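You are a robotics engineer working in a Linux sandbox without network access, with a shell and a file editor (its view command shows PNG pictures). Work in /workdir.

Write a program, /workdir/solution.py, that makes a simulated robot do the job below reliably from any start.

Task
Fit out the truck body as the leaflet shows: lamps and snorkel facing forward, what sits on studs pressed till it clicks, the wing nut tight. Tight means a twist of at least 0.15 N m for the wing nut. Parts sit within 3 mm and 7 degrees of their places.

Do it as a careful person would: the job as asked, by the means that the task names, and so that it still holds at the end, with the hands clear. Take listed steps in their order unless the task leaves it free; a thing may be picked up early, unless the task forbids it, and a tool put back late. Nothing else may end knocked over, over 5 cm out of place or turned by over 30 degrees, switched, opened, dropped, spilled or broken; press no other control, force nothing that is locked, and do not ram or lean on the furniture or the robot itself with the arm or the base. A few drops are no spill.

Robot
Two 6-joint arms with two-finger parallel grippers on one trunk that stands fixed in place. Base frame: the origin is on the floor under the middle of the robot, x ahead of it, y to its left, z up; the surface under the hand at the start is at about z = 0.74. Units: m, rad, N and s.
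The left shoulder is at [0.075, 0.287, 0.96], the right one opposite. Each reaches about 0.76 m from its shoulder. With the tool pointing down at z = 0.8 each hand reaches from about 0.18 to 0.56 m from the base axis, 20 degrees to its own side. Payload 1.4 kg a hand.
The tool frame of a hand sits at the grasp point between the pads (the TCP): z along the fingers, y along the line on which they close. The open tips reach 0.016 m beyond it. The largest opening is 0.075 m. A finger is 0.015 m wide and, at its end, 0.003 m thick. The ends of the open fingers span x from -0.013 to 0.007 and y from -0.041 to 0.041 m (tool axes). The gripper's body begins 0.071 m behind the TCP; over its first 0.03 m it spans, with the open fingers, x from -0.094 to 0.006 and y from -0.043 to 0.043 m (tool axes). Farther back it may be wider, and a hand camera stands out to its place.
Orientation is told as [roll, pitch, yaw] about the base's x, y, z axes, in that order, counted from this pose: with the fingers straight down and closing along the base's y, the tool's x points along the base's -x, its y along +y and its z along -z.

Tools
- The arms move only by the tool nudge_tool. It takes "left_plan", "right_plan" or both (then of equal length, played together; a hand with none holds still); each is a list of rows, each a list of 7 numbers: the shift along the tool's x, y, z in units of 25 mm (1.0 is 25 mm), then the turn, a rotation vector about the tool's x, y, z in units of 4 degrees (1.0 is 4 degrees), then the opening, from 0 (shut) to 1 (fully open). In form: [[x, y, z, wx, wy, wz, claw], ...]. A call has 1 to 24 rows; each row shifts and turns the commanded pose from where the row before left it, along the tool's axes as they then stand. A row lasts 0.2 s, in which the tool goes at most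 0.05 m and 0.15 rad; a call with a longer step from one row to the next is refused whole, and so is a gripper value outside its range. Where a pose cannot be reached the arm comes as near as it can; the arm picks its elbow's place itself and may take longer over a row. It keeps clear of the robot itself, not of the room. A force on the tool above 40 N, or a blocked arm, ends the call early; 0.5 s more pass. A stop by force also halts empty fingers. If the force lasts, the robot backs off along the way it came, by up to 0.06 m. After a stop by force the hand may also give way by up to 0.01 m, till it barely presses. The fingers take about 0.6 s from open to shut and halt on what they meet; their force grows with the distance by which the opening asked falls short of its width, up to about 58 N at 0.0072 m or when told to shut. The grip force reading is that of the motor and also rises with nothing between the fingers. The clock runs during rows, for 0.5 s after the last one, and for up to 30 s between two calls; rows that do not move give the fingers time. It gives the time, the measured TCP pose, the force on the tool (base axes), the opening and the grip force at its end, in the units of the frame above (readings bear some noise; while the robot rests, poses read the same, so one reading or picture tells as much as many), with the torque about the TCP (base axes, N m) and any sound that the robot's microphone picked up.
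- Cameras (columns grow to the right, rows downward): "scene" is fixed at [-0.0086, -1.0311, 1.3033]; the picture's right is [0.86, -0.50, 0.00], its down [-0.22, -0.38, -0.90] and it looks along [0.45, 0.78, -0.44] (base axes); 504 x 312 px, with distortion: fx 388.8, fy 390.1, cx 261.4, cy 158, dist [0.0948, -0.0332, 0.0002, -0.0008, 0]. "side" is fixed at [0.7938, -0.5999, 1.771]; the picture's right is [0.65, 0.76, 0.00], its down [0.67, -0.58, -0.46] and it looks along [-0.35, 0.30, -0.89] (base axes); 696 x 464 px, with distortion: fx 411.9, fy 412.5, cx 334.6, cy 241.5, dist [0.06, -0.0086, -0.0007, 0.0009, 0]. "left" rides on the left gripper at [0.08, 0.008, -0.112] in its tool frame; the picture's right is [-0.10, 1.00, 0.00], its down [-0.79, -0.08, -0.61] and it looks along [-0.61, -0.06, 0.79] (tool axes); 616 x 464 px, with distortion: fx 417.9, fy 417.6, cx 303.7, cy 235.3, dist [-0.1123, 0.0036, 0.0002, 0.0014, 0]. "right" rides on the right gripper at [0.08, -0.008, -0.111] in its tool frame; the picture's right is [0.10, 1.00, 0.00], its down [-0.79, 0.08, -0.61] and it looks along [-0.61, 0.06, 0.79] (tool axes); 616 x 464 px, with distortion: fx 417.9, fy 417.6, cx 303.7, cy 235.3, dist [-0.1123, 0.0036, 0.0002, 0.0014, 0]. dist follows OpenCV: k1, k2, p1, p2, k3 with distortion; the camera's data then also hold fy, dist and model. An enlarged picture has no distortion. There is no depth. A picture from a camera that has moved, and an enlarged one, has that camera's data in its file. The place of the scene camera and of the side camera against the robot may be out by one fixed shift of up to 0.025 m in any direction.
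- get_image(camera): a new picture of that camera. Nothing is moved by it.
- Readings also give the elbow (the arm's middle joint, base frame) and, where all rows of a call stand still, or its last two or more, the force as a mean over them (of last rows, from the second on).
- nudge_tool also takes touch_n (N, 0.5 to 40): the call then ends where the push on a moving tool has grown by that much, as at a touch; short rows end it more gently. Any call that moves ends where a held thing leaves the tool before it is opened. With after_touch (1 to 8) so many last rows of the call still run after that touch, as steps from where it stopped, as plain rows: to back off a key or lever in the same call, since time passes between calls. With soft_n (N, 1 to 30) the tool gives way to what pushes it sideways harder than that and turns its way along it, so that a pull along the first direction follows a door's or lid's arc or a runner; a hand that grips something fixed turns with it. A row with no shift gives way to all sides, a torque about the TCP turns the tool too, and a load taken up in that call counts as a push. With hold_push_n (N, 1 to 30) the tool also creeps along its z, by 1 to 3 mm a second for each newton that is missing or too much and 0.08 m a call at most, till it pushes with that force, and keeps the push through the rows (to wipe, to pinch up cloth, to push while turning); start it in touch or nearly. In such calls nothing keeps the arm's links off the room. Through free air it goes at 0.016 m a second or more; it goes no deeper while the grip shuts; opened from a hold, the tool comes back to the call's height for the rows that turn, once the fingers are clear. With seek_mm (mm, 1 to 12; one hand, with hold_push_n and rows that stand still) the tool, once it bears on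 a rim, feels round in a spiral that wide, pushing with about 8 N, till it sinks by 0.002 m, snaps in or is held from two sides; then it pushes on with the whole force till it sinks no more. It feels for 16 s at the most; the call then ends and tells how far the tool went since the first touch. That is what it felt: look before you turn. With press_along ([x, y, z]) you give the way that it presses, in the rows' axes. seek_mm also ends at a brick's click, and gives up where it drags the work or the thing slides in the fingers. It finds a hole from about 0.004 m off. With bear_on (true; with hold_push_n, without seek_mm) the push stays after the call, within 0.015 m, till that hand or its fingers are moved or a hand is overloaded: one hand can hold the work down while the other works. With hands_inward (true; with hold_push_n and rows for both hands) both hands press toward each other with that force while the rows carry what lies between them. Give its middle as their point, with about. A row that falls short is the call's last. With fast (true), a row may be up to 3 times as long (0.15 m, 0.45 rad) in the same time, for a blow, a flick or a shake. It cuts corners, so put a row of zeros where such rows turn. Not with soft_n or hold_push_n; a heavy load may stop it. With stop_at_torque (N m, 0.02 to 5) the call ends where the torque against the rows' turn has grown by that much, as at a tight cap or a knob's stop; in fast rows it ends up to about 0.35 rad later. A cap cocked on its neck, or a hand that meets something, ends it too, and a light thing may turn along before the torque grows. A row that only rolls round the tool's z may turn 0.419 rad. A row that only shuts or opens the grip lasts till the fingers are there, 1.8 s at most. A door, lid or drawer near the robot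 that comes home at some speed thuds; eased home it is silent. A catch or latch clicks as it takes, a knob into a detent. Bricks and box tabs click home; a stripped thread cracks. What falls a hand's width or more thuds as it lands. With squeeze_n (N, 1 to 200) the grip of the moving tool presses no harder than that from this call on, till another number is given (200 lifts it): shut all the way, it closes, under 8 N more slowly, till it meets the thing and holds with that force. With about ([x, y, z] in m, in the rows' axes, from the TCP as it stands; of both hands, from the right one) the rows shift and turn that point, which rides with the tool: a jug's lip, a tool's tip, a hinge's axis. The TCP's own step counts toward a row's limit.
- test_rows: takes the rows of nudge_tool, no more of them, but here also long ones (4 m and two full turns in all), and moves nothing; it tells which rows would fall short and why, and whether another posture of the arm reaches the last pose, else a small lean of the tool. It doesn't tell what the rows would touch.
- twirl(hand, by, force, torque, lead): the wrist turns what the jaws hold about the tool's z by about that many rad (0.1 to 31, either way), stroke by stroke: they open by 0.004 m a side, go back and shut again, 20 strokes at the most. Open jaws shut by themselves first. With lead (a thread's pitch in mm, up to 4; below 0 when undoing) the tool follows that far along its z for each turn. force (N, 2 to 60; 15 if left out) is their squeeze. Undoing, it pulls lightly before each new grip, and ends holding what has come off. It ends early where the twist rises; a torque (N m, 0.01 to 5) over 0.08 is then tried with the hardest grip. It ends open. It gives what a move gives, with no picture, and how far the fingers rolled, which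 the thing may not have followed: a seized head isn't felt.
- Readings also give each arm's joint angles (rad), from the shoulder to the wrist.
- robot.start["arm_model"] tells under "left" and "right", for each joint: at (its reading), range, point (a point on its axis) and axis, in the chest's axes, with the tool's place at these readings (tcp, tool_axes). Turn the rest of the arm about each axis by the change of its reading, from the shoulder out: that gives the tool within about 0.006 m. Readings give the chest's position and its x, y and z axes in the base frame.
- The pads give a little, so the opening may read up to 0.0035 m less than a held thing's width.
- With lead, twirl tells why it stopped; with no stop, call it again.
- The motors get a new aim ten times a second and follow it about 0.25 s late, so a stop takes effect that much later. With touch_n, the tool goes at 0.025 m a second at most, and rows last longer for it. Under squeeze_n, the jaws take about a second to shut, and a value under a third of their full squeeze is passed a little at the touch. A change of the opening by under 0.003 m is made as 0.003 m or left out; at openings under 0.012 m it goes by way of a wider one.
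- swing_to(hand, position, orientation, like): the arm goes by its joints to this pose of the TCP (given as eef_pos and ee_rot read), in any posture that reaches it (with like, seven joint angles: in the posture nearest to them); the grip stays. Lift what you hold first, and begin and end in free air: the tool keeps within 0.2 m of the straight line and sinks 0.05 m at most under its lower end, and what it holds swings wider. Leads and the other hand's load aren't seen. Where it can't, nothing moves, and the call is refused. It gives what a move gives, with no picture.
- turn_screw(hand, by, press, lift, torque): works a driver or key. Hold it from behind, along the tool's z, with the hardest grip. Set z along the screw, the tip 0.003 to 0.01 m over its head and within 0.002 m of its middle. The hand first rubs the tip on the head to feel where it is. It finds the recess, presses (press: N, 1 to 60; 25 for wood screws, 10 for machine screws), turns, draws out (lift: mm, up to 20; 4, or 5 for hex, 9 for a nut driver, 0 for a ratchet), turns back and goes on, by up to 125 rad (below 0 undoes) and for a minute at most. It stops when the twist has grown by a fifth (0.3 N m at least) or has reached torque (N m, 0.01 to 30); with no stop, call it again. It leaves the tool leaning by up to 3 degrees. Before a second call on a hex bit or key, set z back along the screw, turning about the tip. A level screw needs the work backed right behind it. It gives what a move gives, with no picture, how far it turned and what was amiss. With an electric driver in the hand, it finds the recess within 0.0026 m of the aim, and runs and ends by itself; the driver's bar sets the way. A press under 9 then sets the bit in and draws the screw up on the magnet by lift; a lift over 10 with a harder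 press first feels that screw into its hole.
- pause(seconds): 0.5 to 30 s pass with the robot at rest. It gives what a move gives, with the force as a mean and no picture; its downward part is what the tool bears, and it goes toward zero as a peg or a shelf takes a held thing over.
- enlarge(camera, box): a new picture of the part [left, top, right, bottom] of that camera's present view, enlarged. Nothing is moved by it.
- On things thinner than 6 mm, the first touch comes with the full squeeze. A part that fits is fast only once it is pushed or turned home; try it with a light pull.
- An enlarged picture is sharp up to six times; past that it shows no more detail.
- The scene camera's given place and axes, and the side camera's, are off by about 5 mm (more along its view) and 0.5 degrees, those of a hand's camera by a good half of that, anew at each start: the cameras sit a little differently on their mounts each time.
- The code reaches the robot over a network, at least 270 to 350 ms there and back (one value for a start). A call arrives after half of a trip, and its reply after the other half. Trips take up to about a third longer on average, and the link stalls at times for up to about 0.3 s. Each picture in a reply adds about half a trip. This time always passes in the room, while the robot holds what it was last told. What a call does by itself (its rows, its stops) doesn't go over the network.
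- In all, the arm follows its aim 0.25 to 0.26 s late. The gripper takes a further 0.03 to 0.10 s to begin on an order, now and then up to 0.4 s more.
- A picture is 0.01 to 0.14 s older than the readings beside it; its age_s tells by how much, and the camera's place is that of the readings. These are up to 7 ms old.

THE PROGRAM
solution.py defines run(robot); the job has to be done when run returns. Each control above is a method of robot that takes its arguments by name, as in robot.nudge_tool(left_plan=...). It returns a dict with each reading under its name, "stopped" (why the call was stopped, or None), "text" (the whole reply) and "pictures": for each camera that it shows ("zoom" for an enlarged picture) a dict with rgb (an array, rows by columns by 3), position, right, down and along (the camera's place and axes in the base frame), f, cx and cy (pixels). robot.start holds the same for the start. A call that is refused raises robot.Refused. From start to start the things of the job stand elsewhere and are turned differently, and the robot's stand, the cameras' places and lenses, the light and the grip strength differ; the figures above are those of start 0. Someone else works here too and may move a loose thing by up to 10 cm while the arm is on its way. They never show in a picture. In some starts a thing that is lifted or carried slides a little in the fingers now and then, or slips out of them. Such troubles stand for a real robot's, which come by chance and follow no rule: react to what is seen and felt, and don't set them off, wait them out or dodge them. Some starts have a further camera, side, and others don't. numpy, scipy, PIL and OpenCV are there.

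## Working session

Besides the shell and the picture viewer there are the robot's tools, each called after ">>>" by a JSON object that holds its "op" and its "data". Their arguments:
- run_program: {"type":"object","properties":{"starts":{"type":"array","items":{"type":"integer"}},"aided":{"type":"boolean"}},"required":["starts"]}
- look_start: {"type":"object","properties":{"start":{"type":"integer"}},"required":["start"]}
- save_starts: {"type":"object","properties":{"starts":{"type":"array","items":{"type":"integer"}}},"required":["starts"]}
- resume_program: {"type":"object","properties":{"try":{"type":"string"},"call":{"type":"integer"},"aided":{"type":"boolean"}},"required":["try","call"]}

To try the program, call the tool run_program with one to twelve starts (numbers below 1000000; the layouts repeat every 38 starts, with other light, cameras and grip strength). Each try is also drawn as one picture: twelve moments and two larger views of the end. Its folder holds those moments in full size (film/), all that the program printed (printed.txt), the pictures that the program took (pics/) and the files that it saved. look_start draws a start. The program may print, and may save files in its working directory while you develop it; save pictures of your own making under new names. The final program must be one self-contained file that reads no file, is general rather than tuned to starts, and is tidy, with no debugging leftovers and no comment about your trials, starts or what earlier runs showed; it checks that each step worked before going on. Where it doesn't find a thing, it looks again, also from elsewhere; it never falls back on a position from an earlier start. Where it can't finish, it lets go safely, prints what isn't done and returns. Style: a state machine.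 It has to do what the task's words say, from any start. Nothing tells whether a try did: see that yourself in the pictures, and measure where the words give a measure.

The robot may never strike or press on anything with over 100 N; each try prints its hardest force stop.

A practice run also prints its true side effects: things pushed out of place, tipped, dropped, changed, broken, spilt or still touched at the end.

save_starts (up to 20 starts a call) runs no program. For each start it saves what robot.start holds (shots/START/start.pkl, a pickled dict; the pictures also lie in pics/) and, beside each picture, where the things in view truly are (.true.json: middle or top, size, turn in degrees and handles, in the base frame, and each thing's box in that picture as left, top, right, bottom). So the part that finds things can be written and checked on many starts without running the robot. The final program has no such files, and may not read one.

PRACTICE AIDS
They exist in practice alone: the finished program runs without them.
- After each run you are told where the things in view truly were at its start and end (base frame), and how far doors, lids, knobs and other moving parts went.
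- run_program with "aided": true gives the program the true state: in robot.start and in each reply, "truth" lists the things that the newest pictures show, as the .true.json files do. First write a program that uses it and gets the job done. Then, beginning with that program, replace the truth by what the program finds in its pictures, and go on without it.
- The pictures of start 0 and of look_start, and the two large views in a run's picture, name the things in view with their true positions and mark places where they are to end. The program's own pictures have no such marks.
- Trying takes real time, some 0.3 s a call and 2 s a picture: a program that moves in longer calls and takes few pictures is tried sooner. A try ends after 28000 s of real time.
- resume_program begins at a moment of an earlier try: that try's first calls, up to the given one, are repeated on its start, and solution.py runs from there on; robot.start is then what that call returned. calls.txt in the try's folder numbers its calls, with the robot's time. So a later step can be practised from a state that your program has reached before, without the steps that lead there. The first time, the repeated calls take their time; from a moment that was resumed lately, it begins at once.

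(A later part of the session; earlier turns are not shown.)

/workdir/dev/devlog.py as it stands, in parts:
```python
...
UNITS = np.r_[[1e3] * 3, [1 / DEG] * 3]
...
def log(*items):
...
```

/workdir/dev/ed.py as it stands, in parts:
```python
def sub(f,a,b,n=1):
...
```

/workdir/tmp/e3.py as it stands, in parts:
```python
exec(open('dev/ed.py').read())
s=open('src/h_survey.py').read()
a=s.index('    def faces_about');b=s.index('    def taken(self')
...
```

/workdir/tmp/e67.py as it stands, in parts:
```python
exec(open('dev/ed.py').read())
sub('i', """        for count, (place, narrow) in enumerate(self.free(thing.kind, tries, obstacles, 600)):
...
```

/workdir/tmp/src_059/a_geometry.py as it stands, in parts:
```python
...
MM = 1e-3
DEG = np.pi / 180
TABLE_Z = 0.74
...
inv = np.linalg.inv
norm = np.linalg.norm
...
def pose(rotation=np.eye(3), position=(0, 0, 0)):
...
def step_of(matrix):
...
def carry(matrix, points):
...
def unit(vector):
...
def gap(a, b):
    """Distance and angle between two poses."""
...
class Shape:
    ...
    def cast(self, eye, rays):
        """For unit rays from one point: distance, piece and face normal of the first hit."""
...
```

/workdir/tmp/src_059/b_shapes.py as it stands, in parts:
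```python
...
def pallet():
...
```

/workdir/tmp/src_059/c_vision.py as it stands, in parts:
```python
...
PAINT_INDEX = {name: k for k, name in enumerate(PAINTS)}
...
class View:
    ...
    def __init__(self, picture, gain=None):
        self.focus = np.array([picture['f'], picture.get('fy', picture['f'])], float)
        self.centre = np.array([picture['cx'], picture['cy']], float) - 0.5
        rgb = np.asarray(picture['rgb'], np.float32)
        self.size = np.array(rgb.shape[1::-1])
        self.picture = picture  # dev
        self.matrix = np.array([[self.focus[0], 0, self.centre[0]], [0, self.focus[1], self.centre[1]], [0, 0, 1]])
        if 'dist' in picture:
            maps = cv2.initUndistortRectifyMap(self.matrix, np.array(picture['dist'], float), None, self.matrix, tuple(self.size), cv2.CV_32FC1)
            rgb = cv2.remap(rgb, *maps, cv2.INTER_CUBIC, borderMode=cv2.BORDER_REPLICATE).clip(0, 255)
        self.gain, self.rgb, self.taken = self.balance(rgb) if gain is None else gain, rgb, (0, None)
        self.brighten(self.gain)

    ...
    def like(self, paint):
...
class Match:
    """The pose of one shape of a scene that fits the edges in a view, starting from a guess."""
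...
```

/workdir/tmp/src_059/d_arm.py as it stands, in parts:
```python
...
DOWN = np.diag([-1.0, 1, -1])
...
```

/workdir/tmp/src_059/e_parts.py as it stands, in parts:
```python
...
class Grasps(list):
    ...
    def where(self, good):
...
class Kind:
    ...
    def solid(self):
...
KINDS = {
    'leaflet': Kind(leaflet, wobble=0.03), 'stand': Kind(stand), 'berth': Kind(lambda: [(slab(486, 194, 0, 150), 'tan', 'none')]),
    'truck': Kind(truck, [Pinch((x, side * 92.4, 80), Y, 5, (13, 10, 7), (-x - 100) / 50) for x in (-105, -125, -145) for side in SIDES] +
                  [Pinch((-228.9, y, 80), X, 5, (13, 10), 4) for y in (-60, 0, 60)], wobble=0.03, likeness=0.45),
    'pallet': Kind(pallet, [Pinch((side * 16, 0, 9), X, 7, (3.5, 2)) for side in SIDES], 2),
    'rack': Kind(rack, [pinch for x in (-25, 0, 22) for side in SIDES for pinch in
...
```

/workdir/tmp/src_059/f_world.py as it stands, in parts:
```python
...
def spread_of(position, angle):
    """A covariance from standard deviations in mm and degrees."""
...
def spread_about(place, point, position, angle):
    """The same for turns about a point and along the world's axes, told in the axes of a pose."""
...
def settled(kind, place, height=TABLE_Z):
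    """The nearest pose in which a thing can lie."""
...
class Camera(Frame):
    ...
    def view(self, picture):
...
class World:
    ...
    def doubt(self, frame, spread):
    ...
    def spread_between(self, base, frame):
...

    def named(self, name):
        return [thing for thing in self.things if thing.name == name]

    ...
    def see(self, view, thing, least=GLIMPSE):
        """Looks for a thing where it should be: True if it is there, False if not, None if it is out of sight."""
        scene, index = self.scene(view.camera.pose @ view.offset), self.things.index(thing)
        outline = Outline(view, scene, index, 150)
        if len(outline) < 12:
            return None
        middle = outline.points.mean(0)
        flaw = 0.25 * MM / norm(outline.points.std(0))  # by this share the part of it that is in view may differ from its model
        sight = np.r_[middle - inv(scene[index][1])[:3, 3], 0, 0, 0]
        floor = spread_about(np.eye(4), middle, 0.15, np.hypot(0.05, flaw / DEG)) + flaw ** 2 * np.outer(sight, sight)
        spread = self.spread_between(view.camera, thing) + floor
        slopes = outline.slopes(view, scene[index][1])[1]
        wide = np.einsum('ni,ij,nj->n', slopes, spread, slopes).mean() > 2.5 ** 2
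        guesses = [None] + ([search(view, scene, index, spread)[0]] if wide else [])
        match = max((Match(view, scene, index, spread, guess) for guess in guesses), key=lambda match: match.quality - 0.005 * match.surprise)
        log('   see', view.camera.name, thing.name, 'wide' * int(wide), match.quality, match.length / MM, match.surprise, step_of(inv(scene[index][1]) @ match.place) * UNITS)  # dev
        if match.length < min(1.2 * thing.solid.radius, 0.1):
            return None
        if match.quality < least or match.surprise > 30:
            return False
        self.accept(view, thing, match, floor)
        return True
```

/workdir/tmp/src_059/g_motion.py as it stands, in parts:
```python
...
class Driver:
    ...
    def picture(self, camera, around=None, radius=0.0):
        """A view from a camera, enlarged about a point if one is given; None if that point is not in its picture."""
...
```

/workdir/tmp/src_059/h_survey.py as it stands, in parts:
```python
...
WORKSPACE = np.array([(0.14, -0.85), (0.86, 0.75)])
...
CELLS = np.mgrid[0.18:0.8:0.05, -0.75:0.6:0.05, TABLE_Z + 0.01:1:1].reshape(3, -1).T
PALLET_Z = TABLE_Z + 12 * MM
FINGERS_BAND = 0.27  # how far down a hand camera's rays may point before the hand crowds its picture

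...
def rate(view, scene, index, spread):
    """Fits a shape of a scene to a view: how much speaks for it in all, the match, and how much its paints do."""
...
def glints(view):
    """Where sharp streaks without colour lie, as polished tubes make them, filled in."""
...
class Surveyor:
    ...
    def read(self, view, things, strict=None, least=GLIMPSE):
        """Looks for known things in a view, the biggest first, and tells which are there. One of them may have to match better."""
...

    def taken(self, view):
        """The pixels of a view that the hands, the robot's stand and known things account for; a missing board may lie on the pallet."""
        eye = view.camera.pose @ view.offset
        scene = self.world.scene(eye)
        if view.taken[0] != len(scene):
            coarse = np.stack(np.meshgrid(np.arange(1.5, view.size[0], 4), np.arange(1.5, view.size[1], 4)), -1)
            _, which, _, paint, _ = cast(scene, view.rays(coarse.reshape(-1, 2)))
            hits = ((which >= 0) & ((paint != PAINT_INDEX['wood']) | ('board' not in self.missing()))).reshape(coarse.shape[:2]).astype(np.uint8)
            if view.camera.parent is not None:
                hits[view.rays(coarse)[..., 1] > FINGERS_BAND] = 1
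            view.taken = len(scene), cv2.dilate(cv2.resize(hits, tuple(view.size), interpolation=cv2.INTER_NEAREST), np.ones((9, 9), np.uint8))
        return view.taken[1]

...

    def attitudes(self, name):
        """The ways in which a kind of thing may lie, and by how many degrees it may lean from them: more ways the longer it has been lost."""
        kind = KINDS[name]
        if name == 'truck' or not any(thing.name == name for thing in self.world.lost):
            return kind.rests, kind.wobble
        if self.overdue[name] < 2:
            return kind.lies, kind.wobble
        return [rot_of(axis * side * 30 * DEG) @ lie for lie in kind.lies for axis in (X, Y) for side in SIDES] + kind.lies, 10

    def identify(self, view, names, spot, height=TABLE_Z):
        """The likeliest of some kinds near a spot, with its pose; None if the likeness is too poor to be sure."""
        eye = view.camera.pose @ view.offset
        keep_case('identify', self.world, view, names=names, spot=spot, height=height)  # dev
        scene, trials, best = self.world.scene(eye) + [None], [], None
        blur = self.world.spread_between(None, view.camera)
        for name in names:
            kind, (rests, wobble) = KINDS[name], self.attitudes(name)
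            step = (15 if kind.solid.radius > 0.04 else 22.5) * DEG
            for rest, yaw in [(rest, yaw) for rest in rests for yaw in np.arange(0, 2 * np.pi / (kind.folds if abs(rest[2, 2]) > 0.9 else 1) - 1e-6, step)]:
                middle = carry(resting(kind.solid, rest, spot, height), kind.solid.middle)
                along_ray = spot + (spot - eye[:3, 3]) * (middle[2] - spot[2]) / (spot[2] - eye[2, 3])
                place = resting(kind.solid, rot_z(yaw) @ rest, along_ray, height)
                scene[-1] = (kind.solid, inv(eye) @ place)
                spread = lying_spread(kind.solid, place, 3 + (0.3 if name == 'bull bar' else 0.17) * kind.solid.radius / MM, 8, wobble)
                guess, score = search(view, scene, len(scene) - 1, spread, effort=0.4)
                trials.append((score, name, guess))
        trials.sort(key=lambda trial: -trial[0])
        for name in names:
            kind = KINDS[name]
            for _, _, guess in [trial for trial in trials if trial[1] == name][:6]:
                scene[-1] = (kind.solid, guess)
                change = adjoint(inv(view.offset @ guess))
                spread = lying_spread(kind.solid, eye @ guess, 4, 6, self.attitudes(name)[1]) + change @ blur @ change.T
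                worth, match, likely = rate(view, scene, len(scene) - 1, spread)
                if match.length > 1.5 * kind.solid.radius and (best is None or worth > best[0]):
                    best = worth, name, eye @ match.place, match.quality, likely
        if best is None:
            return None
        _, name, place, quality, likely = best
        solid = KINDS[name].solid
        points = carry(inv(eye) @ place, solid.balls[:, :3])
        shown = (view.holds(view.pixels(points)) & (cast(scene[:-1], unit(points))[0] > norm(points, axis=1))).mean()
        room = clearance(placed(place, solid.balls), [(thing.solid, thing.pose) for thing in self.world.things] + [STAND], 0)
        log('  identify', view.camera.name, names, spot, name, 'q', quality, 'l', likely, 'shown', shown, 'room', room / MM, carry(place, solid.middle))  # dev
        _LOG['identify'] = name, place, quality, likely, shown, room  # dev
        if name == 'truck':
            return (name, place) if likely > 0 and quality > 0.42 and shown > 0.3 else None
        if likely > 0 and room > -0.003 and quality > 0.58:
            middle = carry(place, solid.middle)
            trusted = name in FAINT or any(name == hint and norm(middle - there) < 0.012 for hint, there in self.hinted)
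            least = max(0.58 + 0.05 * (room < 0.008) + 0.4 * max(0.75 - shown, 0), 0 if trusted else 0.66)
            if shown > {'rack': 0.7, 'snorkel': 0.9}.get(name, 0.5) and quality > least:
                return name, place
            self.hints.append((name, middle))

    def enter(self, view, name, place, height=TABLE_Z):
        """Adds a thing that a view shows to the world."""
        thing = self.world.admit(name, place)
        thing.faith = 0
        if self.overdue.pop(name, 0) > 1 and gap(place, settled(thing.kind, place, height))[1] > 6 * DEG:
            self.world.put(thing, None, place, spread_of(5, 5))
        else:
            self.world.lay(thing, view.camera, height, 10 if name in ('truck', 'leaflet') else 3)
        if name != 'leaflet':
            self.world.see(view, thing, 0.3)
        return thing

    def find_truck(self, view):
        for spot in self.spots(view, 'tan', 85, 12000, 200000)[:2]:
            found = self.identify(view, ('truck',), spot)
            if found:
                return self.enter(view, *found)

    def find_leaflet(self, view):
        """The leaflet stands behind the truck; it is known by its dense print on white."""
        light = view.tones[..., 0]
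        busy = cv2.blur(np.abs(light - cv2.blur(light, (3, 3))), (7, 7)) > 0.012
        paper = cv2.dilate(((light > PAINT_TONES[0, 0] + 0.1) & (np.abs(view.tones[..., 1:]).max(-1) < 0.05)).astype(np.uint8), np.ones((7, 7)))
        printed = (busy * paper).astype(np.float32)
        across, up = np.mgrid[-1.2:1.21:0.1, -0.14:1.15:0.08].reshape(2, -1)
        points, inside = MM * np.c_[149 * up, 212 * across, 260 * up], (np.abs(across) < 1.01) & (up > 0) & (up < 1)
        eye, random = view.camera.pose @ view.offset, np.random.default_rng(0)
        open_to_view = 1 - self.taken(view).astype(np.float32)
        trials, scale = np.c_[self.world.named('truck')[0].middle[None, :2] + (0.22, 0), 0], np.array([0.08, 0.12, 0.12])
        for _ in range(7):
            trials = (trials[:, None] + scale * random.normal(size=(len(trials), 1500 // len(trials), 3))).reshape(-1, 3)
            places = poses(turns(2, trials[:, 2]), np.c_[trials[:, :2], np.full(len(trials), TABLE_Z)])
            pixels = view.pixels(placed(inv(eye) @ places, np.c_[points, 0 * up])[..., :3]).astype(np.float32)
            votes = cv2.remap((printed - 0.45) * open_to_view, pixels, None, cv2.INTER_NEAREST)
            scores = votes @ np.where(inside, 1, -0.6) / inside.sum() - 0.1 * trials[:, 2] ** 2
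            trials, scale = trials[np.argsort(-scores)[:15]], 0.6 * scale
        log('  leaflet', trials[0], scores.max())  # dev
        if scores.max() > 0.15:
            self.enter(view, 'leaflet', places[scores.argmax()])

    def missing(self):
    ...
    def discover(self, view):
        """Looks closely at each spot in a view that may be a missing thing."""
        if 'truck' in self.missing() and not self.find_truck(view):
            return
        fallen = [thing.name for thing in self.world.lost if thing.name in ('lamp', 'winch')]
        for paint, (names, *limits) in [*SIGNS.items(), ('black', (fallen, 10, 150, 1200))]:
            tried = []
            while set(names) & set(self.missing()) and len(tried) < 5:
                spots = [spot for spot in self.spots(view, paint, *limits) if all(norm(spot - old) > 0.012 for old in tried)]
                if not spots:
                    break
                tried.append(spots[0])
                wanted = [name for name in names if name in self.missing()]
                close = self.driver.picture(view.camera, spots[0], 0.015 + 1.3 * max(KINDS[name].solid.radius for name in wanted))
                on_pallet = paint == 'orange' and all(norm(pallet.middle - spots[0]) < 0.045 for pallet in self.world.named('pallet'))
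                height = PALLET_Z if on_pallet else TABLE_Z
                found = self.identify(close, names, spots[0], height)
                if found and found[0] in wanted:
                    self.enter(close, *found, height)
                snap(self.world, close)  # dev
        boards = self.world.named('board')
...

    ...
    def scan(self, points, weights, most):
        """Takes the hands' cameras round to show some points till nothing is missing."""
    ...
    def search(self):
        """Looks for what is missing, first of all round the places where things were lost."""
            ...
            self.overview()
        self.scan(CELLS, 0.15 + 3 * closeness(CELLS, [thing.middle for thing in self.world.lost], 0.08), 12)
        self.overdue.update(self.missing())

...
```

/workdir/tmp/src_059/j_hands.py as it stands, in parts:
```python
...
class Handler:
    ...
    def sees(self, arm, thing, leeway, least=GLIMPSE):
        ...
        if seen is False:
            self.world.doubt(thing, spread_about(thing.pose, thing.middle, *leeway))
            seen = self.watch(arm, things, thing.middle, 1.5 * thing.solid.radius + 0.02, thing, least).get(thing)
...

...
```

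```bash
cd /workdir && cat dev/devlog.py; sed -n 135,273p src/g_motion.py; grep -n "def cast" -A22 src/b_shapes.py
```

```text
# ---- development aids
import pickle, time
UNITS = np.r_[[1e3] * 3, [1 / DEG] * 3]
_LOG = {'file': None, 'trace': [], 't': 0.0, 'calls': 0}


def log(*items):
    def fmt(v):
        if isinstance(v, (float, np.floating)): return f'{v:.2f}'
        if isinstance(v, np.ndarray): return '[' + ' '.join(f'{x:.2f}' if abs(x) < 100 and x != round(x) else f'{x:.0f}' for x in v.ravel()) + ']'
        return str(v)
    if _LOG['file'] is None: _LOG['file'] = open('log.txt', 'w', buffering=1)
    print(f"{_LOG['t']:6.1f}", *map(fmt, items), file=_LOG['file'])


def trace(driver, control, arguments):
    r = driver.reply; _LOG['t'] = r['time_s']
    _LOG['trace'].append({'control': control, 't': r['time_s'], 'hand': arguments.get('hand') or ('left' if 'left_plan' in arguments else 'right'),
                          **{h: (a.q.copy(), a.aim.copy(), a.learnt.copy(), a.force.copy(), a.width) for h, a in driver.world.arms.items()}})
    known = ('time_s', 'left', 'right', 'chest', 'stops so far', 'head pan')
    extra = [l for l in r['text'].split('\n') if not l.startswith(known)]
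    if extra or r['stopped']: log('  !!', control, r['stopped'], extra)


def snap(world, view, things=None, name=None):
    if not _LOG.get('snap', True): return
    scene = world.scene(view.camera.pose @ view.offset)
    im = (255 * (view.rgb.clip(0, 255) / 255) ** .7).astype(np.uint8)
    for k, t in enumerate(world.things):
        if things is None or t in things:
            for u in Outline(view, scene, k, 300).pixels: im[int(round(u[1])), int(round(u[0]))] = (255, 0, 255) if t.parent in world.arms.values() else (0, 255, 0)
    if name is None:
        _LOG['calls'] += 1; name = f"v{_LOG['calls']:03d}_{int(_LOG['t'])}_{view.camera.name}.jpg"; log('   ->', name)
    if name: cv2.imwrite(name, im[..., ::-1], [1, 85])
    if name and globals().get('DUMP', True):
        arm = view.camera.parent
        pickle.dump(dict(pic={**view.picture, 'rgb': cv2.imencode('.jpg', np.ascontiguousarray(view.picture['rgb']), [1, 97])[1]}, C=view.camera.pose, rel=view.offset, gain=view.gain,
                         mount=view.camera.local, hand=arm and arm.hand, w=arm and arm.width, grid=world.grid and world.grid.pose, truth=_LOG.get('truth'), t=_LOG['t'], q=arm and arm.q,
                         arms={h: (a.pose, a.width) for h, a in world.arms.items()},
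                         things=[(t.slots.start, t.name, t.pose, 'held' if isinstance(t.parent, Arm) else t.parent and t.parent.slots.start) for t in world.things]), open(name[:-3] + 'pk', 'wb'))
    return im


import io, zlib, base64, os


class _P(pickle.Pickler):
    def persistent_id(self, o):
        if isinstance(o, type) and globals().get(o.__name__) is o: return ('class', o.__name__)
        if isinstance(o, Kind): return ('kind', next(n for n, k in KINDS.items() if k is o))
        if isinstance(o, Counted): return ('robot', 0)
        if isinstance(o, Pinch):
            for n, k in KINDS.items():
                for i, pinch in enumerate(k.pinches):
                    if pinch is o: return ('pinch', n, i)
        if isinstance(o, Solid): return ('solid', next(n for n, k in KINDS.items() if k.__dict__.get('solid') is o))


class _U(pickle.Unpickler):
    def persistent_load(self, p):
        if p[0] == 'robot': return _LOG.get('robot')
        if p[0] == 'pinch': return KINDS[p[1]].pinches[p[2]]
        return globals()[p[1]] if p[0] == 'class' else KINDS[p[1]] if p[0] == 'kind' else KINDS[p[1]].solid


def _rebuild(cls):


def freeze(o):
    f = io.BytesIO(); _P(f, 4).dump(o); return zlib.compress(f.getvalue(), 1)


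def thaw(b):
    return _U(io.BytesIO(zlib.decompress(b))).load()


def keep_case(tag, world, view=None, **info):
    if not _LOG.get('cases', True): return
    _LOG['case'] = _LOG.get('case', 0) + 1
    v = view and (view.camera.name, {**view.picture, 'rgb': cv2.imencode('.jpg', np.ascontiguousarray(view.picture['rgb']), [1, 97])[1]})
    open(f"c{_LOG['case']:03d}_{tag}.z", 'wb').write(freeze((world, v, info)))
    log('   case', _LOG['case'])


def load_case(path):
    world, v, info = thaw(open(path, 'rb').read())
    view = v and world.cameras[v[0]].view({**v[1], 'rgb': cv2.imdecode(v[1]['rgb'], 1)})
    return world, view, info


class Counted:
    """The robot, with its calls counted."""
    def __init__(self, robot): self.robot, self.start, self.Refused, self.count = robot, robot.start, robot.Refused, 0
    def __getattr__(self, name):
        def call(**arguments):
            self.count += 1; r = getattr(self.robot, name)(**arguments); _LOG['t'] = r.get('time_s', _LOG['t']); _LOG['truth'] = r.get('truth', _LOG.get('truth')); return r
        return call


TRUE = {'truck': 'truck body', 'rack': 'roof rack', 'lamp': 'spot lamp', 'board': 'recovery board', 'case': 'cargo case', 'cooler': 'cool box',
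        'extinguisher': 'model extinguisher', 'tyre': 'spare tyre', 'nut': 'wing nut'}


def truly(thing):
    """The true middle less the believed one (mm), and what else the truth tells."""
    t = _LOG.get('truth') or []
    t = [e for e in (t['things'] if isinstance(t, dict) else t) if e['name'] == TRUE.get(thing.name, thing.name) and 'centre' in e]
    if not t: return 'TRUE -'
    e = min(t, key=lambda e: norm(thing.middle - e['centre']))
    return f"TRUE {((e['centre'] - thing.middle) / MM).round(1).tolist()} c {e['centre']} yaw {e['yaw']} tilt {e['tilt']} z {e['foot_top_z']}"


def checkpoint(driver, tag, extra=None):
    n = getattr(driver.robot, 'count', 0)
    open(f'k{n:04d}_{tag.replace(" ", "")}.z', 'wb').write(freeze((driver.world, n, extra))); log('== checkpoint', n, tag)


def begin(robot):
    robot = Counted(robot); extra = None
    if 'RESUME' in globals():
        world, robot.count, extra = thaw(base64.b64decode(RESUME))
    else: world = World(robot.start)
    for a in world.arms.values(): a.__dict__.setdefault('learnt', np.zeros((2, 6)))
    driver = Driver(robot, world); surveyor = Surveyor(driver)
    return world, driver, surveyor, extra


def guarded(function, world):
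    import traceback
    t0 = time.process_time()
    try: function()
    except Exception: print(traceback.format_exc()[-700:]); log(traceback.format_exc())
    print('t', _LOG['t'], 'cpu', round(time.process_time() - t0), 'pics', _LOG['calls'])
    pickle.dump([(t.name, t.pose) for t in world.things], open('world.pkl', 'wb')); pickle.dump(_LOG['trace'], open('trace.pkl', 'wb'))


def keep(job, tag=''):
    n = getattr(job.driver.robot, 'count', 0)
    job.driver.reply = {k: v for k, v in job.driver.reply.items() if k not in ('pictures', 'truth')}
    open(f'j{n:04d}_{len(job.fitted)}{tag}.z', 'wb').write(freeze((job, n))); log('== keep', n, len(job.fitted), tag, 'wall', round(time.time() - _LOG.setdefault('wall', time.time())), 'cpu', round(time.process_time()), 'span', job.world.span)
    if time.time() - _LOG['wall'] > 60 * globals().get('WALL', 999): raise SystemExit
    if len(job.fitted) >= globals().get('UNTIL', 99) or sum(job.failures.values()) >= globals().get('FAILS', 99): raise SystemExit


def run(robot):
    import traceback
    robot = _LOG['robot'] = Counted(robot); t0 = time.process_time()
    if 'RESUME' in globals():
        got = thaw(base64.b64decode(RESUME))
        if len(got) == 3: job, robot.count = Job(robot, got[0]), got[1]
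        else: job, robot.count = got
        fresh = Job(robot, job.world)
        for a, b in ((job, fresh), (job.driver, fresh.driver), (job.planner, fresh.planner), (job.surveyor, fresh.surveyor), (job.hands, fresh.hands), (job.world, World(robot.start))):
            for k, v in b.__dict__.items(): a.__dict__.setdefault(k, v)
        for a in job.world.arms.values(): a.__dict__.setdefault('learnt', np.zeros((2, 6))); a.__dict__.setdefault('hold', 0)
        job.hands.surveyor, job.hands.driver, job.surveyor.driver = job.surveyor, job.driver, job.driver
        if not isinstance(job.planner.shunned, list): job.planner.shunned = []
        job.failures.clear()
        state = getattr(job, globals().get('STATE', 'choose'))
    else: job = Job(robot, World(robot.start)); state = job.survey
    _LOG['job'], _LOG['wall'] = job, time.time()
    if 'PROFILE' in globals():
        import cProfile
        profile = cProfile.Profile(time.process_time); profile.enable(); log({k: v for k, v in os.environ.items() if 'THREAD' in k}, cv2.getNumThreads(), time.time())
    try:
        if 'hook' in globals(): state = hook(job) or state
        job.run(state)
    except SystemExit: pass
    except Exception: print(traceback.format_exc()[-600:]); log(traceback.format_exc())
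    if 'PROFILE' in globals(): profile.disable(); profile.dump_stats('run.prof'); log(time.time())
    print('t', _LOG['t'], 'cpu', round(time.process_time() - t0), 'pics', _LOG['calls'], 'fitted', len(job.fitted), 'failures', sum(job.failures.values()))
    pickle.dump([(t.name, t.pose) for t in job.world.things], open('world.pkl', 'wb')); pickle.dump(_LOG['trace'], open('trace.pkl', 'wb'))
            postures = postures.clip(LOWEST, highest(postures))
            path += list(np.where(np.abs(postures - path[-1]).max(0) > 0.002, postures, path[-1]))
            at = tool
        self.move(arm, path[1:], free)

    def trim(self, arm, goal, rows):
        """One small step toward a tool pose, by only those joints that are worth their scatter."""
        wanted, steering = rows @ step_of(inv(arm.pose) @ goal), jacobian(arm.hand, arm.q)
        slopes = rows @ steering
        used, scatter = slopes * SUBSETS[:, None], np.linalg.solve(steering, np.sqrt(SCATTER))
        normal = np.swapaxes(used, 1, 2) @ used + np.diag((0.07 * norm(slopes, axis=0)) ** 2 + 1e-9)
        steps = np.linalg.solve(normal, (wanted @ used)[..., None])[..., 0]
        strays = 0.7 * ((used @ scatter) ** 2).sum((1, 2)) + 0.3 * ((used * norm(scatter, axis=1)) ** 2).sum((1, 2))
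        step, before = steps[(((steps @ slopes.T - wanted) ** 2).sum(1) + 0.3 * strays).argmin()], arm.q
        self.move(arm, [arm.q + step])
        arm.adrift |= np.abs(arm.q - before - step).max() > 0.014
        log('    trim', norm(wanted) / MM, (step / MM).round(), ((arm.q - before) / MM).round())  # dev

    def settle(self, arm, goal, rows, within, tries=8):
        """Trims till the tool is near enough to a pose by a yardstick, and tells how near it is."""
        within *= np.clip(0.85 / (arm.q[2] - BEND), 1, 1.8)  # a stretched arm is unsteady
        for attempt in range(tries + 1):
            miss = norm(rows @ step_of(inv(arm.pose) @ goal))
            if miss < within * (1 + attempt / tries) or attempt == tries:
                log('  settled', attempt, miss / MM)  # dev
                if miss > within + 5 * MM:
                    arm.adrift = True
                    raise Trouble(f'the {arm.hand} arm does not get where it should')
                return miss
            if arm.adrift:
                self.anchor(arm)
            self.trim(arm, goal, rows)

    def offsets(self, arm, force, point, torque=np.zeros(3)):
        """How far the joints' aims must lead for the tool to put a force and a torque on something at a point."""
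        tool = arm.pose
        wrench = np.r_[force @ tool[:3, :3], (torque + np.cross(point - tool[:3, 3], force)) @ tool[:3, :3]]
        return jacobian(arm.hand, arm.q).T @ wrench / STIFFNESS

    # -------- ways through free air

    def bulk(self, arm):
        """Balls in the tool's axes for the hand and for what it carries."""
        carried = [placed(inv(arm.pose) @ thing.pose, thing.solid.balls) for thing in self.world.things if thing.rides_on(arm)]
        return np.vstack([hand_balls(max(arm.width, arm.opening))] + carried)

    def other(self, arm):
        return next(one for one in self.world.arms.values() if one is not arm)

    def elbow_room(self, arm, postures, balls):
        """The clearance from the other arm in each of a stack of postures."""
        mine = np.concatenate([placed(arm.tool(postures), balls[::5]), link_balls(arm.hand, postures)], 1)
        theirs = self.other(arm).balls()[::-2]
        apart = cdist(mine[..., :3].reshape(-1, 3), theirs[:, :3]) - theirs[:, 3]
        return (apart.min(1).reshape(mine.shape[:2]) - mine[..., 3]).min(1) - 0.03

    def room(self, arm, postures, balls, obstacles, others=True):
        """The clearance of the tool's balls and of the arm's links in each of a stack of postures."""
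        least = np.min([clearance(placed(arm.tool(postures), balls), obstacles), clearance(link_balls(arm.hand, postures), obstacles[:-1]),
                        shyness(forward(arm.hand, postures)) + 0.012], 0)
        return np.minimum(least, self.elbow_room(arm, postures, balls)) if others else least

    def waypoints(self, arm, ends):
        """Postures over and behind two postures, between them, and high over the table."""
        tools, random = forward(arm.hand, ends), self.random
        escapes = np.vstack([shift(up * Z) @ tools @ shift(-back * Z) for up in (0, 0.025, 0.06, 0.11, 0.17) for back in (0, 0.03, 0.07) if up or back])
        tools = np.repeat(tools, 40, 0)
        inward = (SHOULDERS[arm.hand] - tools[:, :3, 3]) * (1, 1, 0)
        tools[:, :3, 3] += random.uniform(0.02, 0.28, (80, 1)) * Z + random.uniform(-0.15, 0.5, (80, 1)) * inward + random.normal(0, 0.02, (80, 3))
        mixed = ends[0] + random.uniform(0, 1, (60, 1)) * (ends[1] - ends[0]) + random.normal((0, -0.35, -0.1, 0, 0, 0), 0.3, (60, 6))
        high = [(end[0], *bends, *(end[4:] + share * ((np.pi / 2, 0) - end[4:])))
                for end in ends for share in (0, 0.7) for bends in ((-0.2, 1.9, 1.1), (0.2, 1.4, 1.1), (-0.4, 1.9, 0.6))]
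        postures = np.vstack([backward(arm.hand, np.vstack([escapes, tools]))[0], mixed, high]).clip(LOWEST + 0.04)
        return postures.clip(None, highest(postures) - 0.04)

    def perils(self, arm, postures, obstacles):
        """How bad a fall of the held thing would be in each of some postures: from high up, onto something, out of reach or off the table."""
        points = forward(arm.hand, postures.reshape(-1, 6))[:, :3, 3]
        below = clearance(np.c_[points[:, :2], np.tile((TABLE_Z + 0.06, 0), (len(points), 1))][:, None], obstacles, 0)
        nearest = from_shoulders(points).min(1)
        beyond = np.array([(nearest - 0.48) / 0.03, (0.23 - nearest) / 0.015, (0.26 - points[:, 0]) / 0.02, (0.06 - self.world.inland(points)) / 0.015])
        return ((points[:, 2] - TABLE_Z) / 0.1 + 2 * (below < 0.025) + beyond.clip(0, 6).sum(0)).reshape(postures.shape[:-1])

    def route(self, arm, goal, margin):
        """Postures that lead to a goal posture through free air, or None."""
        def cramped(postures):
            needed = np.minimum(tight, 0.7 * tight) - 0.001 + 6 * margin * cdist(postures * LEVERS, ends * LEVERS)
            return self.room(arm, postures, balls, obstacles) < needed.min(1).clip(None, margin)
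        balls, obstacles, ends = self.bulk(arm), self.world.obstacles(arm), np.array([arm.q, goal])
        tight, nodes = self.room(arm, ends, balls, obstacles), self.waypoints(arm, ends)
        nodes = np.vstack([ends, nodes[~cramped(nodes)]])
        spans = cdist(nodes * LEVERS, nodes * LEVERS)
        lengths, checked = spans + 0.06, set()
        if arm.held is not None:
            perils = self.perils(arm, 0.75 * nodes + 0.25 * nodes[:, None], obstacles)
            lengths = spans * (1 + perils + perils.T) / 5 + 0.06
        for _ in range(100):
            before = dijkstra(lengths, indices=0, return_predecessors=True)[1]
            if before[1] < 0:
                return None
            way = [1]
            while way[0]:
                way.insert(0, before[way[0]])
            fresh = [pair for pair in zip(way, way[1:]) if pair not in checked]
            if not fresh:
                return nodes[way[1:]]
            a, b = fresh[0]
            checked.add((a, b))
            postures = np.linspace(nodes[a], nodes[b], 8 + int(spans[a, b] / 0.012))
            for away in cdist(postures[cramped(postures)][::10] * LEVERS, nodes * LEVERS):  # legs that pass close by may be blocked too
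                lengths += 0.1 * np.exp(-((away + away[:, None]) ** 2 - spans ** 2) / 0.25 ** 2) * np.outer(away > 0.04, away > 0.04)
                lengths[a, b] = lengths[b, a] = np.inf
        return None

    def parking(self, arm):
        return np.array([np.sign(SHOULDERS[arm.hand][1]) * 0.9, -0.2, 1.6, 1.2, np.pi / 2, 0])

    def park(self, arm):
        if norm(arm.q - self.parking(arm)) > 0.2:
            self.travel(arm, self.parking(arm))

    def travel(self, arm, goal):
        """Takes an arm to a posture, with the other one out of its way, the slower the narrower the way is."""
        other = self.other(arm)
        way = self.route(arm, goal, 0.022) if self.elbow_room(arm, goal[None], self.bulk(arm))[0] > 0.035 else None
        if way is None and norm(other.q - self.parking(other)) > 0.2:
            with contextlib.suppress(Trouble):
                self.thread(other, self.parking(other))
        self.thread(arm, goal, way)
        if arm.adrift:
            self.thread(arm, goal)

    def thread(self, arm, goal, way=None):
        for margin, pace in ((0.022, 0.03 if arm.held is None else 0.022), (0.011, 0.015), (0.005, 0.01)):
            way = self.route(arm, goal, margin) if way is None else way
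            if way is not None:
                self.anchor(arm)
                return self.follow(arm, way, pace)
        raise Trouble(f'no free way for the {arm.hand} arm')
```

```bash
cd /workdir && cat > tmp/e60.py <<'E'
exec(open('dev/ed.py').read())
# ---- what lies under a point
sub('f', '''    def named(self, name):''', '''    def tops(self, points):
        """How high the table, or what stands on it, is round about each of some points."""
        eye = pose(DOWN, 20 * Z)
        rays = unit(carry(inv(eye), points[:, None] + 7 * MM * np.array([0 * X, X, -X, Y, -Y])).reshape(-1, 3))
        depth = cast([(thing.solid, inv(eye) @ thing.pose) for thing in self.things if thing.name != 'leaflet'], rays)[0]
        return np.median(np.maximum(eye[2, 3] - depth * rays[:, 2], TABLE_Z).reshape(-1, 5), 1)

    def named(self, name):''')
# ---- a held thing may slide
sub('f', '''        log('   see', view.camera.name''', '''        if isinstance(thing.parent, Arm) and match.quality < 0.72:  # it may have slid in the fingers
            slide = spread_about(thing.pose, thing.parent.pose[:3, 3], 2, 6)
            other = Match(view, scene, index, spread + slide, search(view, scene, index, spread + slide)[0])
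            log('   slid?', thing.name, match.quality, other.quality, other.length / MM, other.surprise, step_of(inv(match.place) @ other.place) * UNITS)  # dev
            if other.quality > max(match.quality + 0.1, 0.6) and other.length > 0.8 * match.length:
                log('   SLID')  # dev
                self.doubt(thing, slide)
                match = other
        log('   see', view.camera.name''')
sub('j', '''            self.world.doubt(thing, spread_about(thing.pose, thing.middle, *leeway))''',
 '''            self.world.doubt(thing, spread_about(thing.pose, arm.pose[:3, 3] if thing is arm.held else thing.middle, *leeway))''')
# ---- spots on the truck
s=open('src/h_survey.py').read()
a,b=s.index('    def taken(self, view):'),s.index('    def attitudes(self, name):')
s=s[:a]+'''    def expected(self, view):
        """Where in a view no missing thing can show, and round about where the table and what else it may lie on show each paint."""
        def spread_out(hits):
            mask = cv2.resize(hits.reshape(coarse.shape[:2]).astype(np.uint8), tuple(view.size), interpolation=cv2.INTER_NEAREST)
            return cv2.dilate(mask, np.ones((9, 9), np.uint8)) > 0
        scene = self.world.scene(view.camera.pose @ view.offset)
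        if view.expected[0] != len(scene):
            coarse = np.stack(np.meshgrid(np.arange(1.5, view.size[0], 4), np.arange(1.5, view.size[1], 4)), -1)
            rays = view.rays(coarse.reshape(-1, 2))
            _, which, _, paint, _ = cast(scene, rays)
            bearers = ('pallet', 'truck', 'rack') if self.world.lost else ('pallet',)
            bare = np.isin(which, [-1] + [k for k, thing in enumerate(self.world.things) if thing.name in bearers])
            bare &= (rays[:, 1] < FINGERS_BAND) | (view.camera.parent is None)
            view.expected = len(scene), spread_out(~bare), {one: spread_out(bare & (paint == one)) for one in {0, *paint[bare]}}
        return view.expected[1:]

    def spots(self, view, paint, height, least, most):
        """Places where a paint shows and nothing known accounts for it, each with the height of what is under it."""
        eye, (taken, paints) = view.camera.pose @ view.offset, self.expected(view)
        rival = np.max([view.like(other) * near for other, near in paints.items()], 0)
        mask = cv2.morphologyEx((view.like(PAINT_INDEX[paint]) > np.maximum(rival, 0.25)).astype(np.uint8), cv2.MORPH_OPEN, np.ones((3, 3), np.uint8))
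        if paint == 'steel':
            mask = np.where(np.sum(list(paints.values()), 0) == paints[0], glints(view), mask * ~paints[0])
        _, _, sizes, centres = cv2.connectedComponentsWithStats(cv2.morphologyEx(mask * ~taken, cv2.MORPH_CLOSE, np.ones((5, 5), np.uint8)))
        rays, floors = view.rays(centres[1:]), np.full(len(centres) - 1, TABLE_Z)
        falls = np.maximum(-rays @ eye[2, :3], 0.02)
        depth = cast(self.world.scene(eye), rays)[0]
        over = np.flatnonzero(np.isfinite(depth))
        floors[over] = self.world.tops(carry(eye, rays[over] * (depth - height * MM / falls)[over, None]))
        distances = (eye[2, 3] - floors - height * MM) / falls
        points, areas = carry(eye, rays * distances[:, None]), sizes[1:, 4] * rays[:, 2] ** 3 * (distances / view.focus[0] / MM) ** 2
        good = (areas > least) & (areas < most) & (points[:, :2] > WORKSPACE[0]).all(1) & (points[:, :2] < WORKSPACE[1]).all(1)
        return [(points[k], floors[k]) for k in np.argsort(-areas) if good[k]]

'''+s[b:]
open('src/h_survey.py','w').write(s)
sub('c','''self.gain, self.rgb, self.taken =''','''self.gain, self.rgb, self.expected =''')
sub('h','''        for spot in self.spots(view, 'tan', 85, 12000, 200000)[:2]:''','''        for spot, _ in self.spots(view, 'tan', 85, 12000, 200000)[:2]:''')
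sub('h','''        open_to_view = 1 - self.taken(view).astype(np.float32)''','''        open_to_view = 1 - self.expected(view)[0].astype(np.float32)''')
sub('h','''                spots = [spot for spot in self.spots(view, paint, *limits) if all(norm(spot - old) > 0.012 for old in tried)]
                if not spots:
                    break
                tried.append(spots[0])
                wanted = [name for name in names if name in self.missing()]
                close = self.driver.picture(view.camera, spots[0], 0.015 + 1.3 * max(KINDS[name].solid.radius for name in wanted))
                on_pallet = paint == 'orange' and all(norm(pallet.middle - spots[0]) < 0.045 for pallet in self.world.named('pallet'))
                height = PALLET_Z if on_pallet else TABLE_Z
                found = self.identify(close, names, spots[0], height)
''','''                spots = [(spot, height) for spot, height in self.spots(view, paint, *limits) if all(norm(spot - old) > 0.012 for old in tried)]
                if not spots:
                    break
                spot, height = spots[0]
                tried.append(spot)
                wanted = [name for name in names if name in self.missing()]
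                close = self.driver.picture(view.camera, spot, 0.015 + 1.3 * max(KINDS[name].solid.radius for name in wanted))
                if height < ALOFT:
                    on_pallet = paint == 'orange' and all(norm(pallet.middle - spot) < 0.045 for pallet in self.world.named('pallet'))
                    height = PALLET_Z if on_pallet else height
                found = self.identify(close, names, spot, height)
''')
sub('h','''FINGERS_BAND =''','''ALOFT = TABLE_Z + 20 * MM  # what lies higher than this has fallen onto the truck, and may lean on anything there
FINGERS_BAND =''')
sub('h','''        blur = self.world.spread_between(None, view.camera)
''','''        blur, uneven = self.world.spread_between(None, view.camera), (height > ALOFT) * spread_of(3, 5)
''')
sub('h','''                guess, score = search(view, scene, len(scene) - 1, spread, effort=0.4)''','''                guess, score = search(view, scene, len(scene) - 1, spread + uneven, effort=0.4)''')
sub('h','''                worth, match, likely = rate(view, scene, len(scene) - 1, spread)
''','''                worth, match, likely = rate(view, scene, len(scene) - 1, spread + uneven)
''')
sub('h','''        if likely > 0 and room > -0.003 and quality > 0.58:''','''        if likely > (name == 'rack') and room > (-0.009 if height > ALOFT else -0.003) and quality > 0.58:''')
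sub('h','''        if self.overdue.pop(name, 0) > 1 and gap(place, settled(thing.kind, place, height))[1] > 6 * DEG:''',
'''        if self.overdue.pop(name, 0) > 1 and gap(place, settled(thing.kind, place, height))[1] > 6 * DEG or height > ALOFT:''')
sub('h','''        self.scan(CELLS, 0.15 + 3''','''        self.scan(np.c_[CELLS[:, :2], self.world.tops(CELLS) + 0.01], 0.15 + 3''')
E
python tmp/e60.py && grep -n "taken" src/*.py | cut -c1-160; grep -n "def cast" -B2 -A22 src/b_shapes.py src/a_geometry.py | head -60; grep -n "^def truck" -A48 src/b_shapes.py | cut -c1-190
```

```text
src/f_world.py:357:            if max(spread[0, 0], spread[1, 1]) > (0.2 * PITCH) ** 2:  # one line may be taken for the next
src/h_survey.py:129:        eye, (taken, paints) = view.camera.pose @ view.offset, self.expected(view)
src/h_survey.py:134:        _, _, sizes, centres = cv2.connectedComponentsWithStats(cv2.morphologyEx(mask * ~taken, cv2.MORPH_CLOSE, np.ones((5, 5), np.uint8)))
src/i_plan.py:18:    """A thing, as turned by one of its twins, is taken to a place: on its base, or on the table if there is none."""
src/i_plan.py:209:        """A move that takes a thing, by any hold, to just over where it can be taken properly, by a grasp that costs little from there on."""
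src/i_plan.py:296:        The pose frees parts that cannot be taken now, or else suits the next of some steps and the hardest ones."""
src/a_geometry.py-175-        self.crease = creased & ((self.sides[:, 0] * self.sides[:, 1]).sum(1) < 0.75)
src/a_geometry.py-176-
src/a_geometry.py:177:    def cast(self, eye, rays):
src/a_geometry.py-178-        """For unit rays from one point: distance, piece and face normal of the first hit."""
src/a_geometry.py-179-        depth, piece, normal = np.full(len(rays), np.inf), np.full(len(rays), -1), np.zeros((len(rays), 3))
src/a_geometry.py-180-        offsets = self.middles - eye
src/a_geometry.py-181-        along = offsets @ rays.T
src/a_geometry.py-182-        near = ((offsets ** 2).sum(1)[:, None] - along ** 2 < self.radii[:, None] ** 2) & (along > -self.radii[:, None])
src/a_geometry.py-183-        for k in np.flatnonzero(near.any(1)):
src/a_geometry.py-184-            which, planes = np.flatnonzero(near[k]), self.hulls[k].planes
src/a_geometry.py-185-            slope = rays[which] @ planes[:, :3].T + 1e-12
src/a_geometry.py-186-            reach = -(planes[:, :3] @ eye + planes[:, 3]) / slope
src/a_geometry.py-187-            entries = np.where(slope < 0, reach, -np.inf)
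src/a_geometry.py-188-            face = entries.argmax(1)
src/a_geometry.py-189-            entry = entries[np.arange(len(which)), face]
src/a_geometry.py-190-            hit = (entry > 0) & (entry < np.where(slope > 0, reach, np.inf).min(1)) & (entry < depth[which])
src/a_geometry.py-191-            depth[which[hit]], piece[which[hit]], normal[which[hit]] = entry[hit], k, planes[face[hit], :3]
src/a_geometry.py-192-        return depth, piece, normal
21:def truck_cab():
22-    back, front, half, belt = -84.0, 79.0, 93.5, 83.8
23-    roof_back, roof_front, roof_half, roof = -78.0, 42.3, 80.8, 148.1
24-    cab = np.vstack([box((back, front), (-half, half), (belt - 5,)), box((roof_back, roof_front), (-roof_half, roof_half), (roof,))])
25-    pieces = [(rounded(cab, 3.9), 'tan', 'outline')]
26-    for low, high, inward in (((72.0, 82.1, 93.9), (46.3, 72.2, 140.0), X), ((-82.0, 67.0, 104.4), (-79.2, 59.9, 138.0), -X)):
27-        pieces.append(pane([np.multiply(corner, (1, side, 1)) for corner in (low, high) for side in SIDES], inward))
28-    low_y, low_z, high_y, high_z = 91.4, 94.4, 82.1, 139.1
29-    for (a, b), (c, d) in (((-73.5, -21.7), (-69.2, -21.8)), ((-13.2, 62.7), (-13.3, 36.9))):
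30-        for side in SIDES:
31-            pieces.append(pane(np.vstack([box((a, b), (side * low_y,), (low_z,)), box((c, d), (side * high_y,), (high_z,))]), side * Y))
32-    for x, y in ((23.5, 47.9), (-60.6, 58.0)):
33-        pieces += [stud(x, side * y, roof) for side in SIDES]
34-    return pieces
35-
36-
37:def truck_front():
38-    half, nose, hood, bumper = 95.1, 205.2, 85.8, 34.5
39-    pieces = [(rounded(box((-82, nose), (-half, half), (58, hood)), 1.6), 'tan', 'outline'),
40-              (rounded(box((192, nose), (-half, half), (14.1, 80)), 5), 'tan', 'outline'),
41-              (box((-94, 82), (-half, half), (4, 60)), 'tan', 'none'),
42-              (box((-215, 195), (-62, 62), (0, 58)), 'black', 'none'),
43-              (rounded(box((200, 242.7), (-89.9, 89.9), (20.4, bumper)), 3.4), 'bumper', 'outline'),
44-              (box((nose - 1, 207.3), (-49.6, 49.7), (53.0, 78.3)), 'grille', 'outline'),
45-              stud(96.4, -79.9, hood, True)]
46-    stud_x = 226.9
47-    for side in SIDES:
48-        pieces += [(disc(10.7, (nose - 1, 207.8), 0, (0, side * 67.9, 66.8)), 'steel', 'outline'),
49-                   stud(stud_x, side * 61.9, bumper), stud(stud_x, side * 14.0, bumper)]
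50-        pieces += [(box((x - 6.4, x + 6.9), (side * 94, side * 96.4), (71.7, 74.9)), 'black', 'outline') for x in (-64.7, -2.7)]
51-        for x in (138.5, -151.2):
52-            arch = [(x + way * u, side * 94.3, v) for way in SIDES for u, v in ((56.1, 10), (38.9, 51.3), (33.2, 56.0))]
53-            pieces += [(rod(arch[a], arch[b], 2.3), 'black', 'outline') for a, b in ((0, 1), (2, 5), (3, 4))]
54-            pieces += [(prism([(x + way * 58, 10), (x + way * 40, 58), (x + way * 68, 58), (x + way * 68, 10)], 1,
55-                              (side * 90, side * half)), 'tan', 'none') for way in SIDES]
56-    return pieces
57-
58-
59:def truck_bed():
60-    half, tail, front, floor, top, wall = 94.9, -231.3, -83.7, 62.3, 86.3, 4.9
61-    pieces = [(box((tail + 2, front), (2 - half, half - 2), (floor - 4, floor)), 'slate', 'none'),
62-              (rounded(box((tail, tail + wall), (-half, half), (11.9, top)), 1.7), 'tan', 'outline'),
63-              (box((front - 2.0, front + 2), (-half + 2, half - 2), (58, top - 2)), 'tan', 'none'),
64-              (box((front - 2.3, front), (wall - half, half - wall), (floor, floor + 1)), 'tan', 'outline'),
65-              (box((tail + 3, tail + wall + 1 / 10), (wall - half, half - wall), (floor, floor + 1)), 'tan', 'outline'),
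66-              (rounded(box((-242.8, -225), (-87.4, 87.4), (18.2, 31.2)), 1.5), 'bumper', 'outline')]
67-    for side in SIDES:
68-        pieces += [(rounded(box((tail, front), (side * (half - wall), side * half), (58, top)), 1.3), 'tan', 'outline'),
69-                   (box((tail + wall, front), (side * (half - wall - 1 / 10), side * (half - 3)), (floor, floor + 1)), 'tan', 'outline'),
70-                   (box((-232.0, tail + 1), (side * 76.1, side * 89.9), (56.3, 77.9)), 'red', 'outline'),
71-                   stud(-112.7, -50.0 + side * 14.0, floor)]
72-    post = (-156.6, 38.1, 0)
73-    pieces += [(disc(2.8, (floor, 92), at=post, sides=12), 'iron', 'outline'), (disc(2.8, (92, 104.3), at=post, sides=12), 'steel', 'outline')]
74-    x, y, deep, wide, rim, pitch, thick = -197.3, -52.0, 8.7, 17.7, 76.0, 11.0, 2.6
75-    far = pitch + deep + thick
76-    pieces += [(box((x + a, x + b), (y - wide - thick, y + wide + thick), (floor, rim)), 'black', 'all')
77-               for a, b in ((-far, thick - far), (deep - pitch, pitch - deep), (far - thick, far))]
78-    pieces += [(box((x - far, x + far), (y + side * wide, y + side * (wide + thick)), (floor, rim)), 'black', 'all') for side in SIDES]
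79-    holder, lip = (-157.4, -51.9, 0), 76.1
80-    return pieces + [(disc(10.4, (floor, lip), at=holder), 'black', 'all'), (disc(8.2, (lip - 1, lip + 1 / 20), at=holder), 'shade', 'outline')]
81-
82-
83:def truck():
84-    return truck_cab() + truck_front() + truck_bed()
85-
86-
87-def slab(length, width, low, high):
88-    return box((-length / 2, length / 2), (-width / 2, width / 2), (low, high))
89-
90-
91-def rack():
92-    deck, under, middle, rear, foot = 11.3, 8.2, -10.5, -52.8, 13.5
93-    pieces = [(slab(135.9, 156.7, under, deck), 'black', 'outline')]
94-    for side in SIDES:
95-        pieces += [(slab(foot, foot, 0, under) + (x, side * y, 0), 'black', 'outline') for x, y in ((rear, 58), (rear + 843 / 10, 48))]
96-        pieces += [(disc(2.7, (-1 / 20, 1), at=(x, side * y, 0), sides=12), 'shade', 'outline') for x, y in ((rear, 58), (rear + 843 / 10, 48))]  # dev
97-        pieces += [(corners, 'black', 'outline') for corners in hoop(51.2, 29.3, deck, 9.5, 2.6, 0, (-12.1, side * 76.8, 0))]
98-        pieces += [stud(59.4, side * y, deck, True) for y in (19.0, 56.9)]
99-        pieces += [stud(middle + way * 29.0, side * 46.9, deck) for way in SIDES] + [stud(-10.4 + side * 16.0, 0, deck)]
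100-    return pieces
101-
102-
103-def lamp():
104-    middle, rim = (0, 0, 18.6), 9.9
105-    return [(slab(13.4, 13.4, 0, 9.5), 'black', 'outline'),
106-            (lathe([(4.8, -7.0), (7.5, -4), (9.2, -1), (rim, 2), (rim, 7.0)], 0, middle, 32), 'black', 'outline'),
107-            (disc(9.0, (6, 7.3), 0, middle, 32), 'yellow', 'outline')]
108-
109-
110-def board():
111-    top = 7.6
112-    return [(slab(99.6, 27.8, 0, top), 'orange', 'all')] + \
113-           [(disc(2.8, (top - -0.0, top + 1 / 20), at=(side * 29.0, 0, 0), sides=12), 'hole', 'outline') for side in SIDES]
114-
115-
116-def pallet():
117-    width, deck = 83.7, 3.6
118-    return [(slab(71.5, width, 0, deck), 'wood', 'outline')] + [(slab(7.6, width, deck, 11.5) + (side * 16.0, 0, 0), 'wood', 'all') for side in SIDES]
119-
120-
121-def latches(spacing, reach, low, high):
122-    return [(slab(6, 1, low, high) + (way * spacing, side * (reach - 1 / 2), 0), 'steel', 'outline') for way in SIDES for side in SIDES]
123-
124-
125-def case():
126-    return [(rounded(slab(56.3, 34.4, 0, 28.2), 1.2), 'green', 'outline')] + latches(14.0, 18.4, 15.6, 24.2)
127-
128-
129-def snorkel():
130-    back, front, low, top, half = -5.5, 9.3, 56.7, 70.1, 5.2
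131-    head = prism([(back, low), (front, low), (front, top), (-0.7, top), (back, 65.5)], 1, (-half, half))
```

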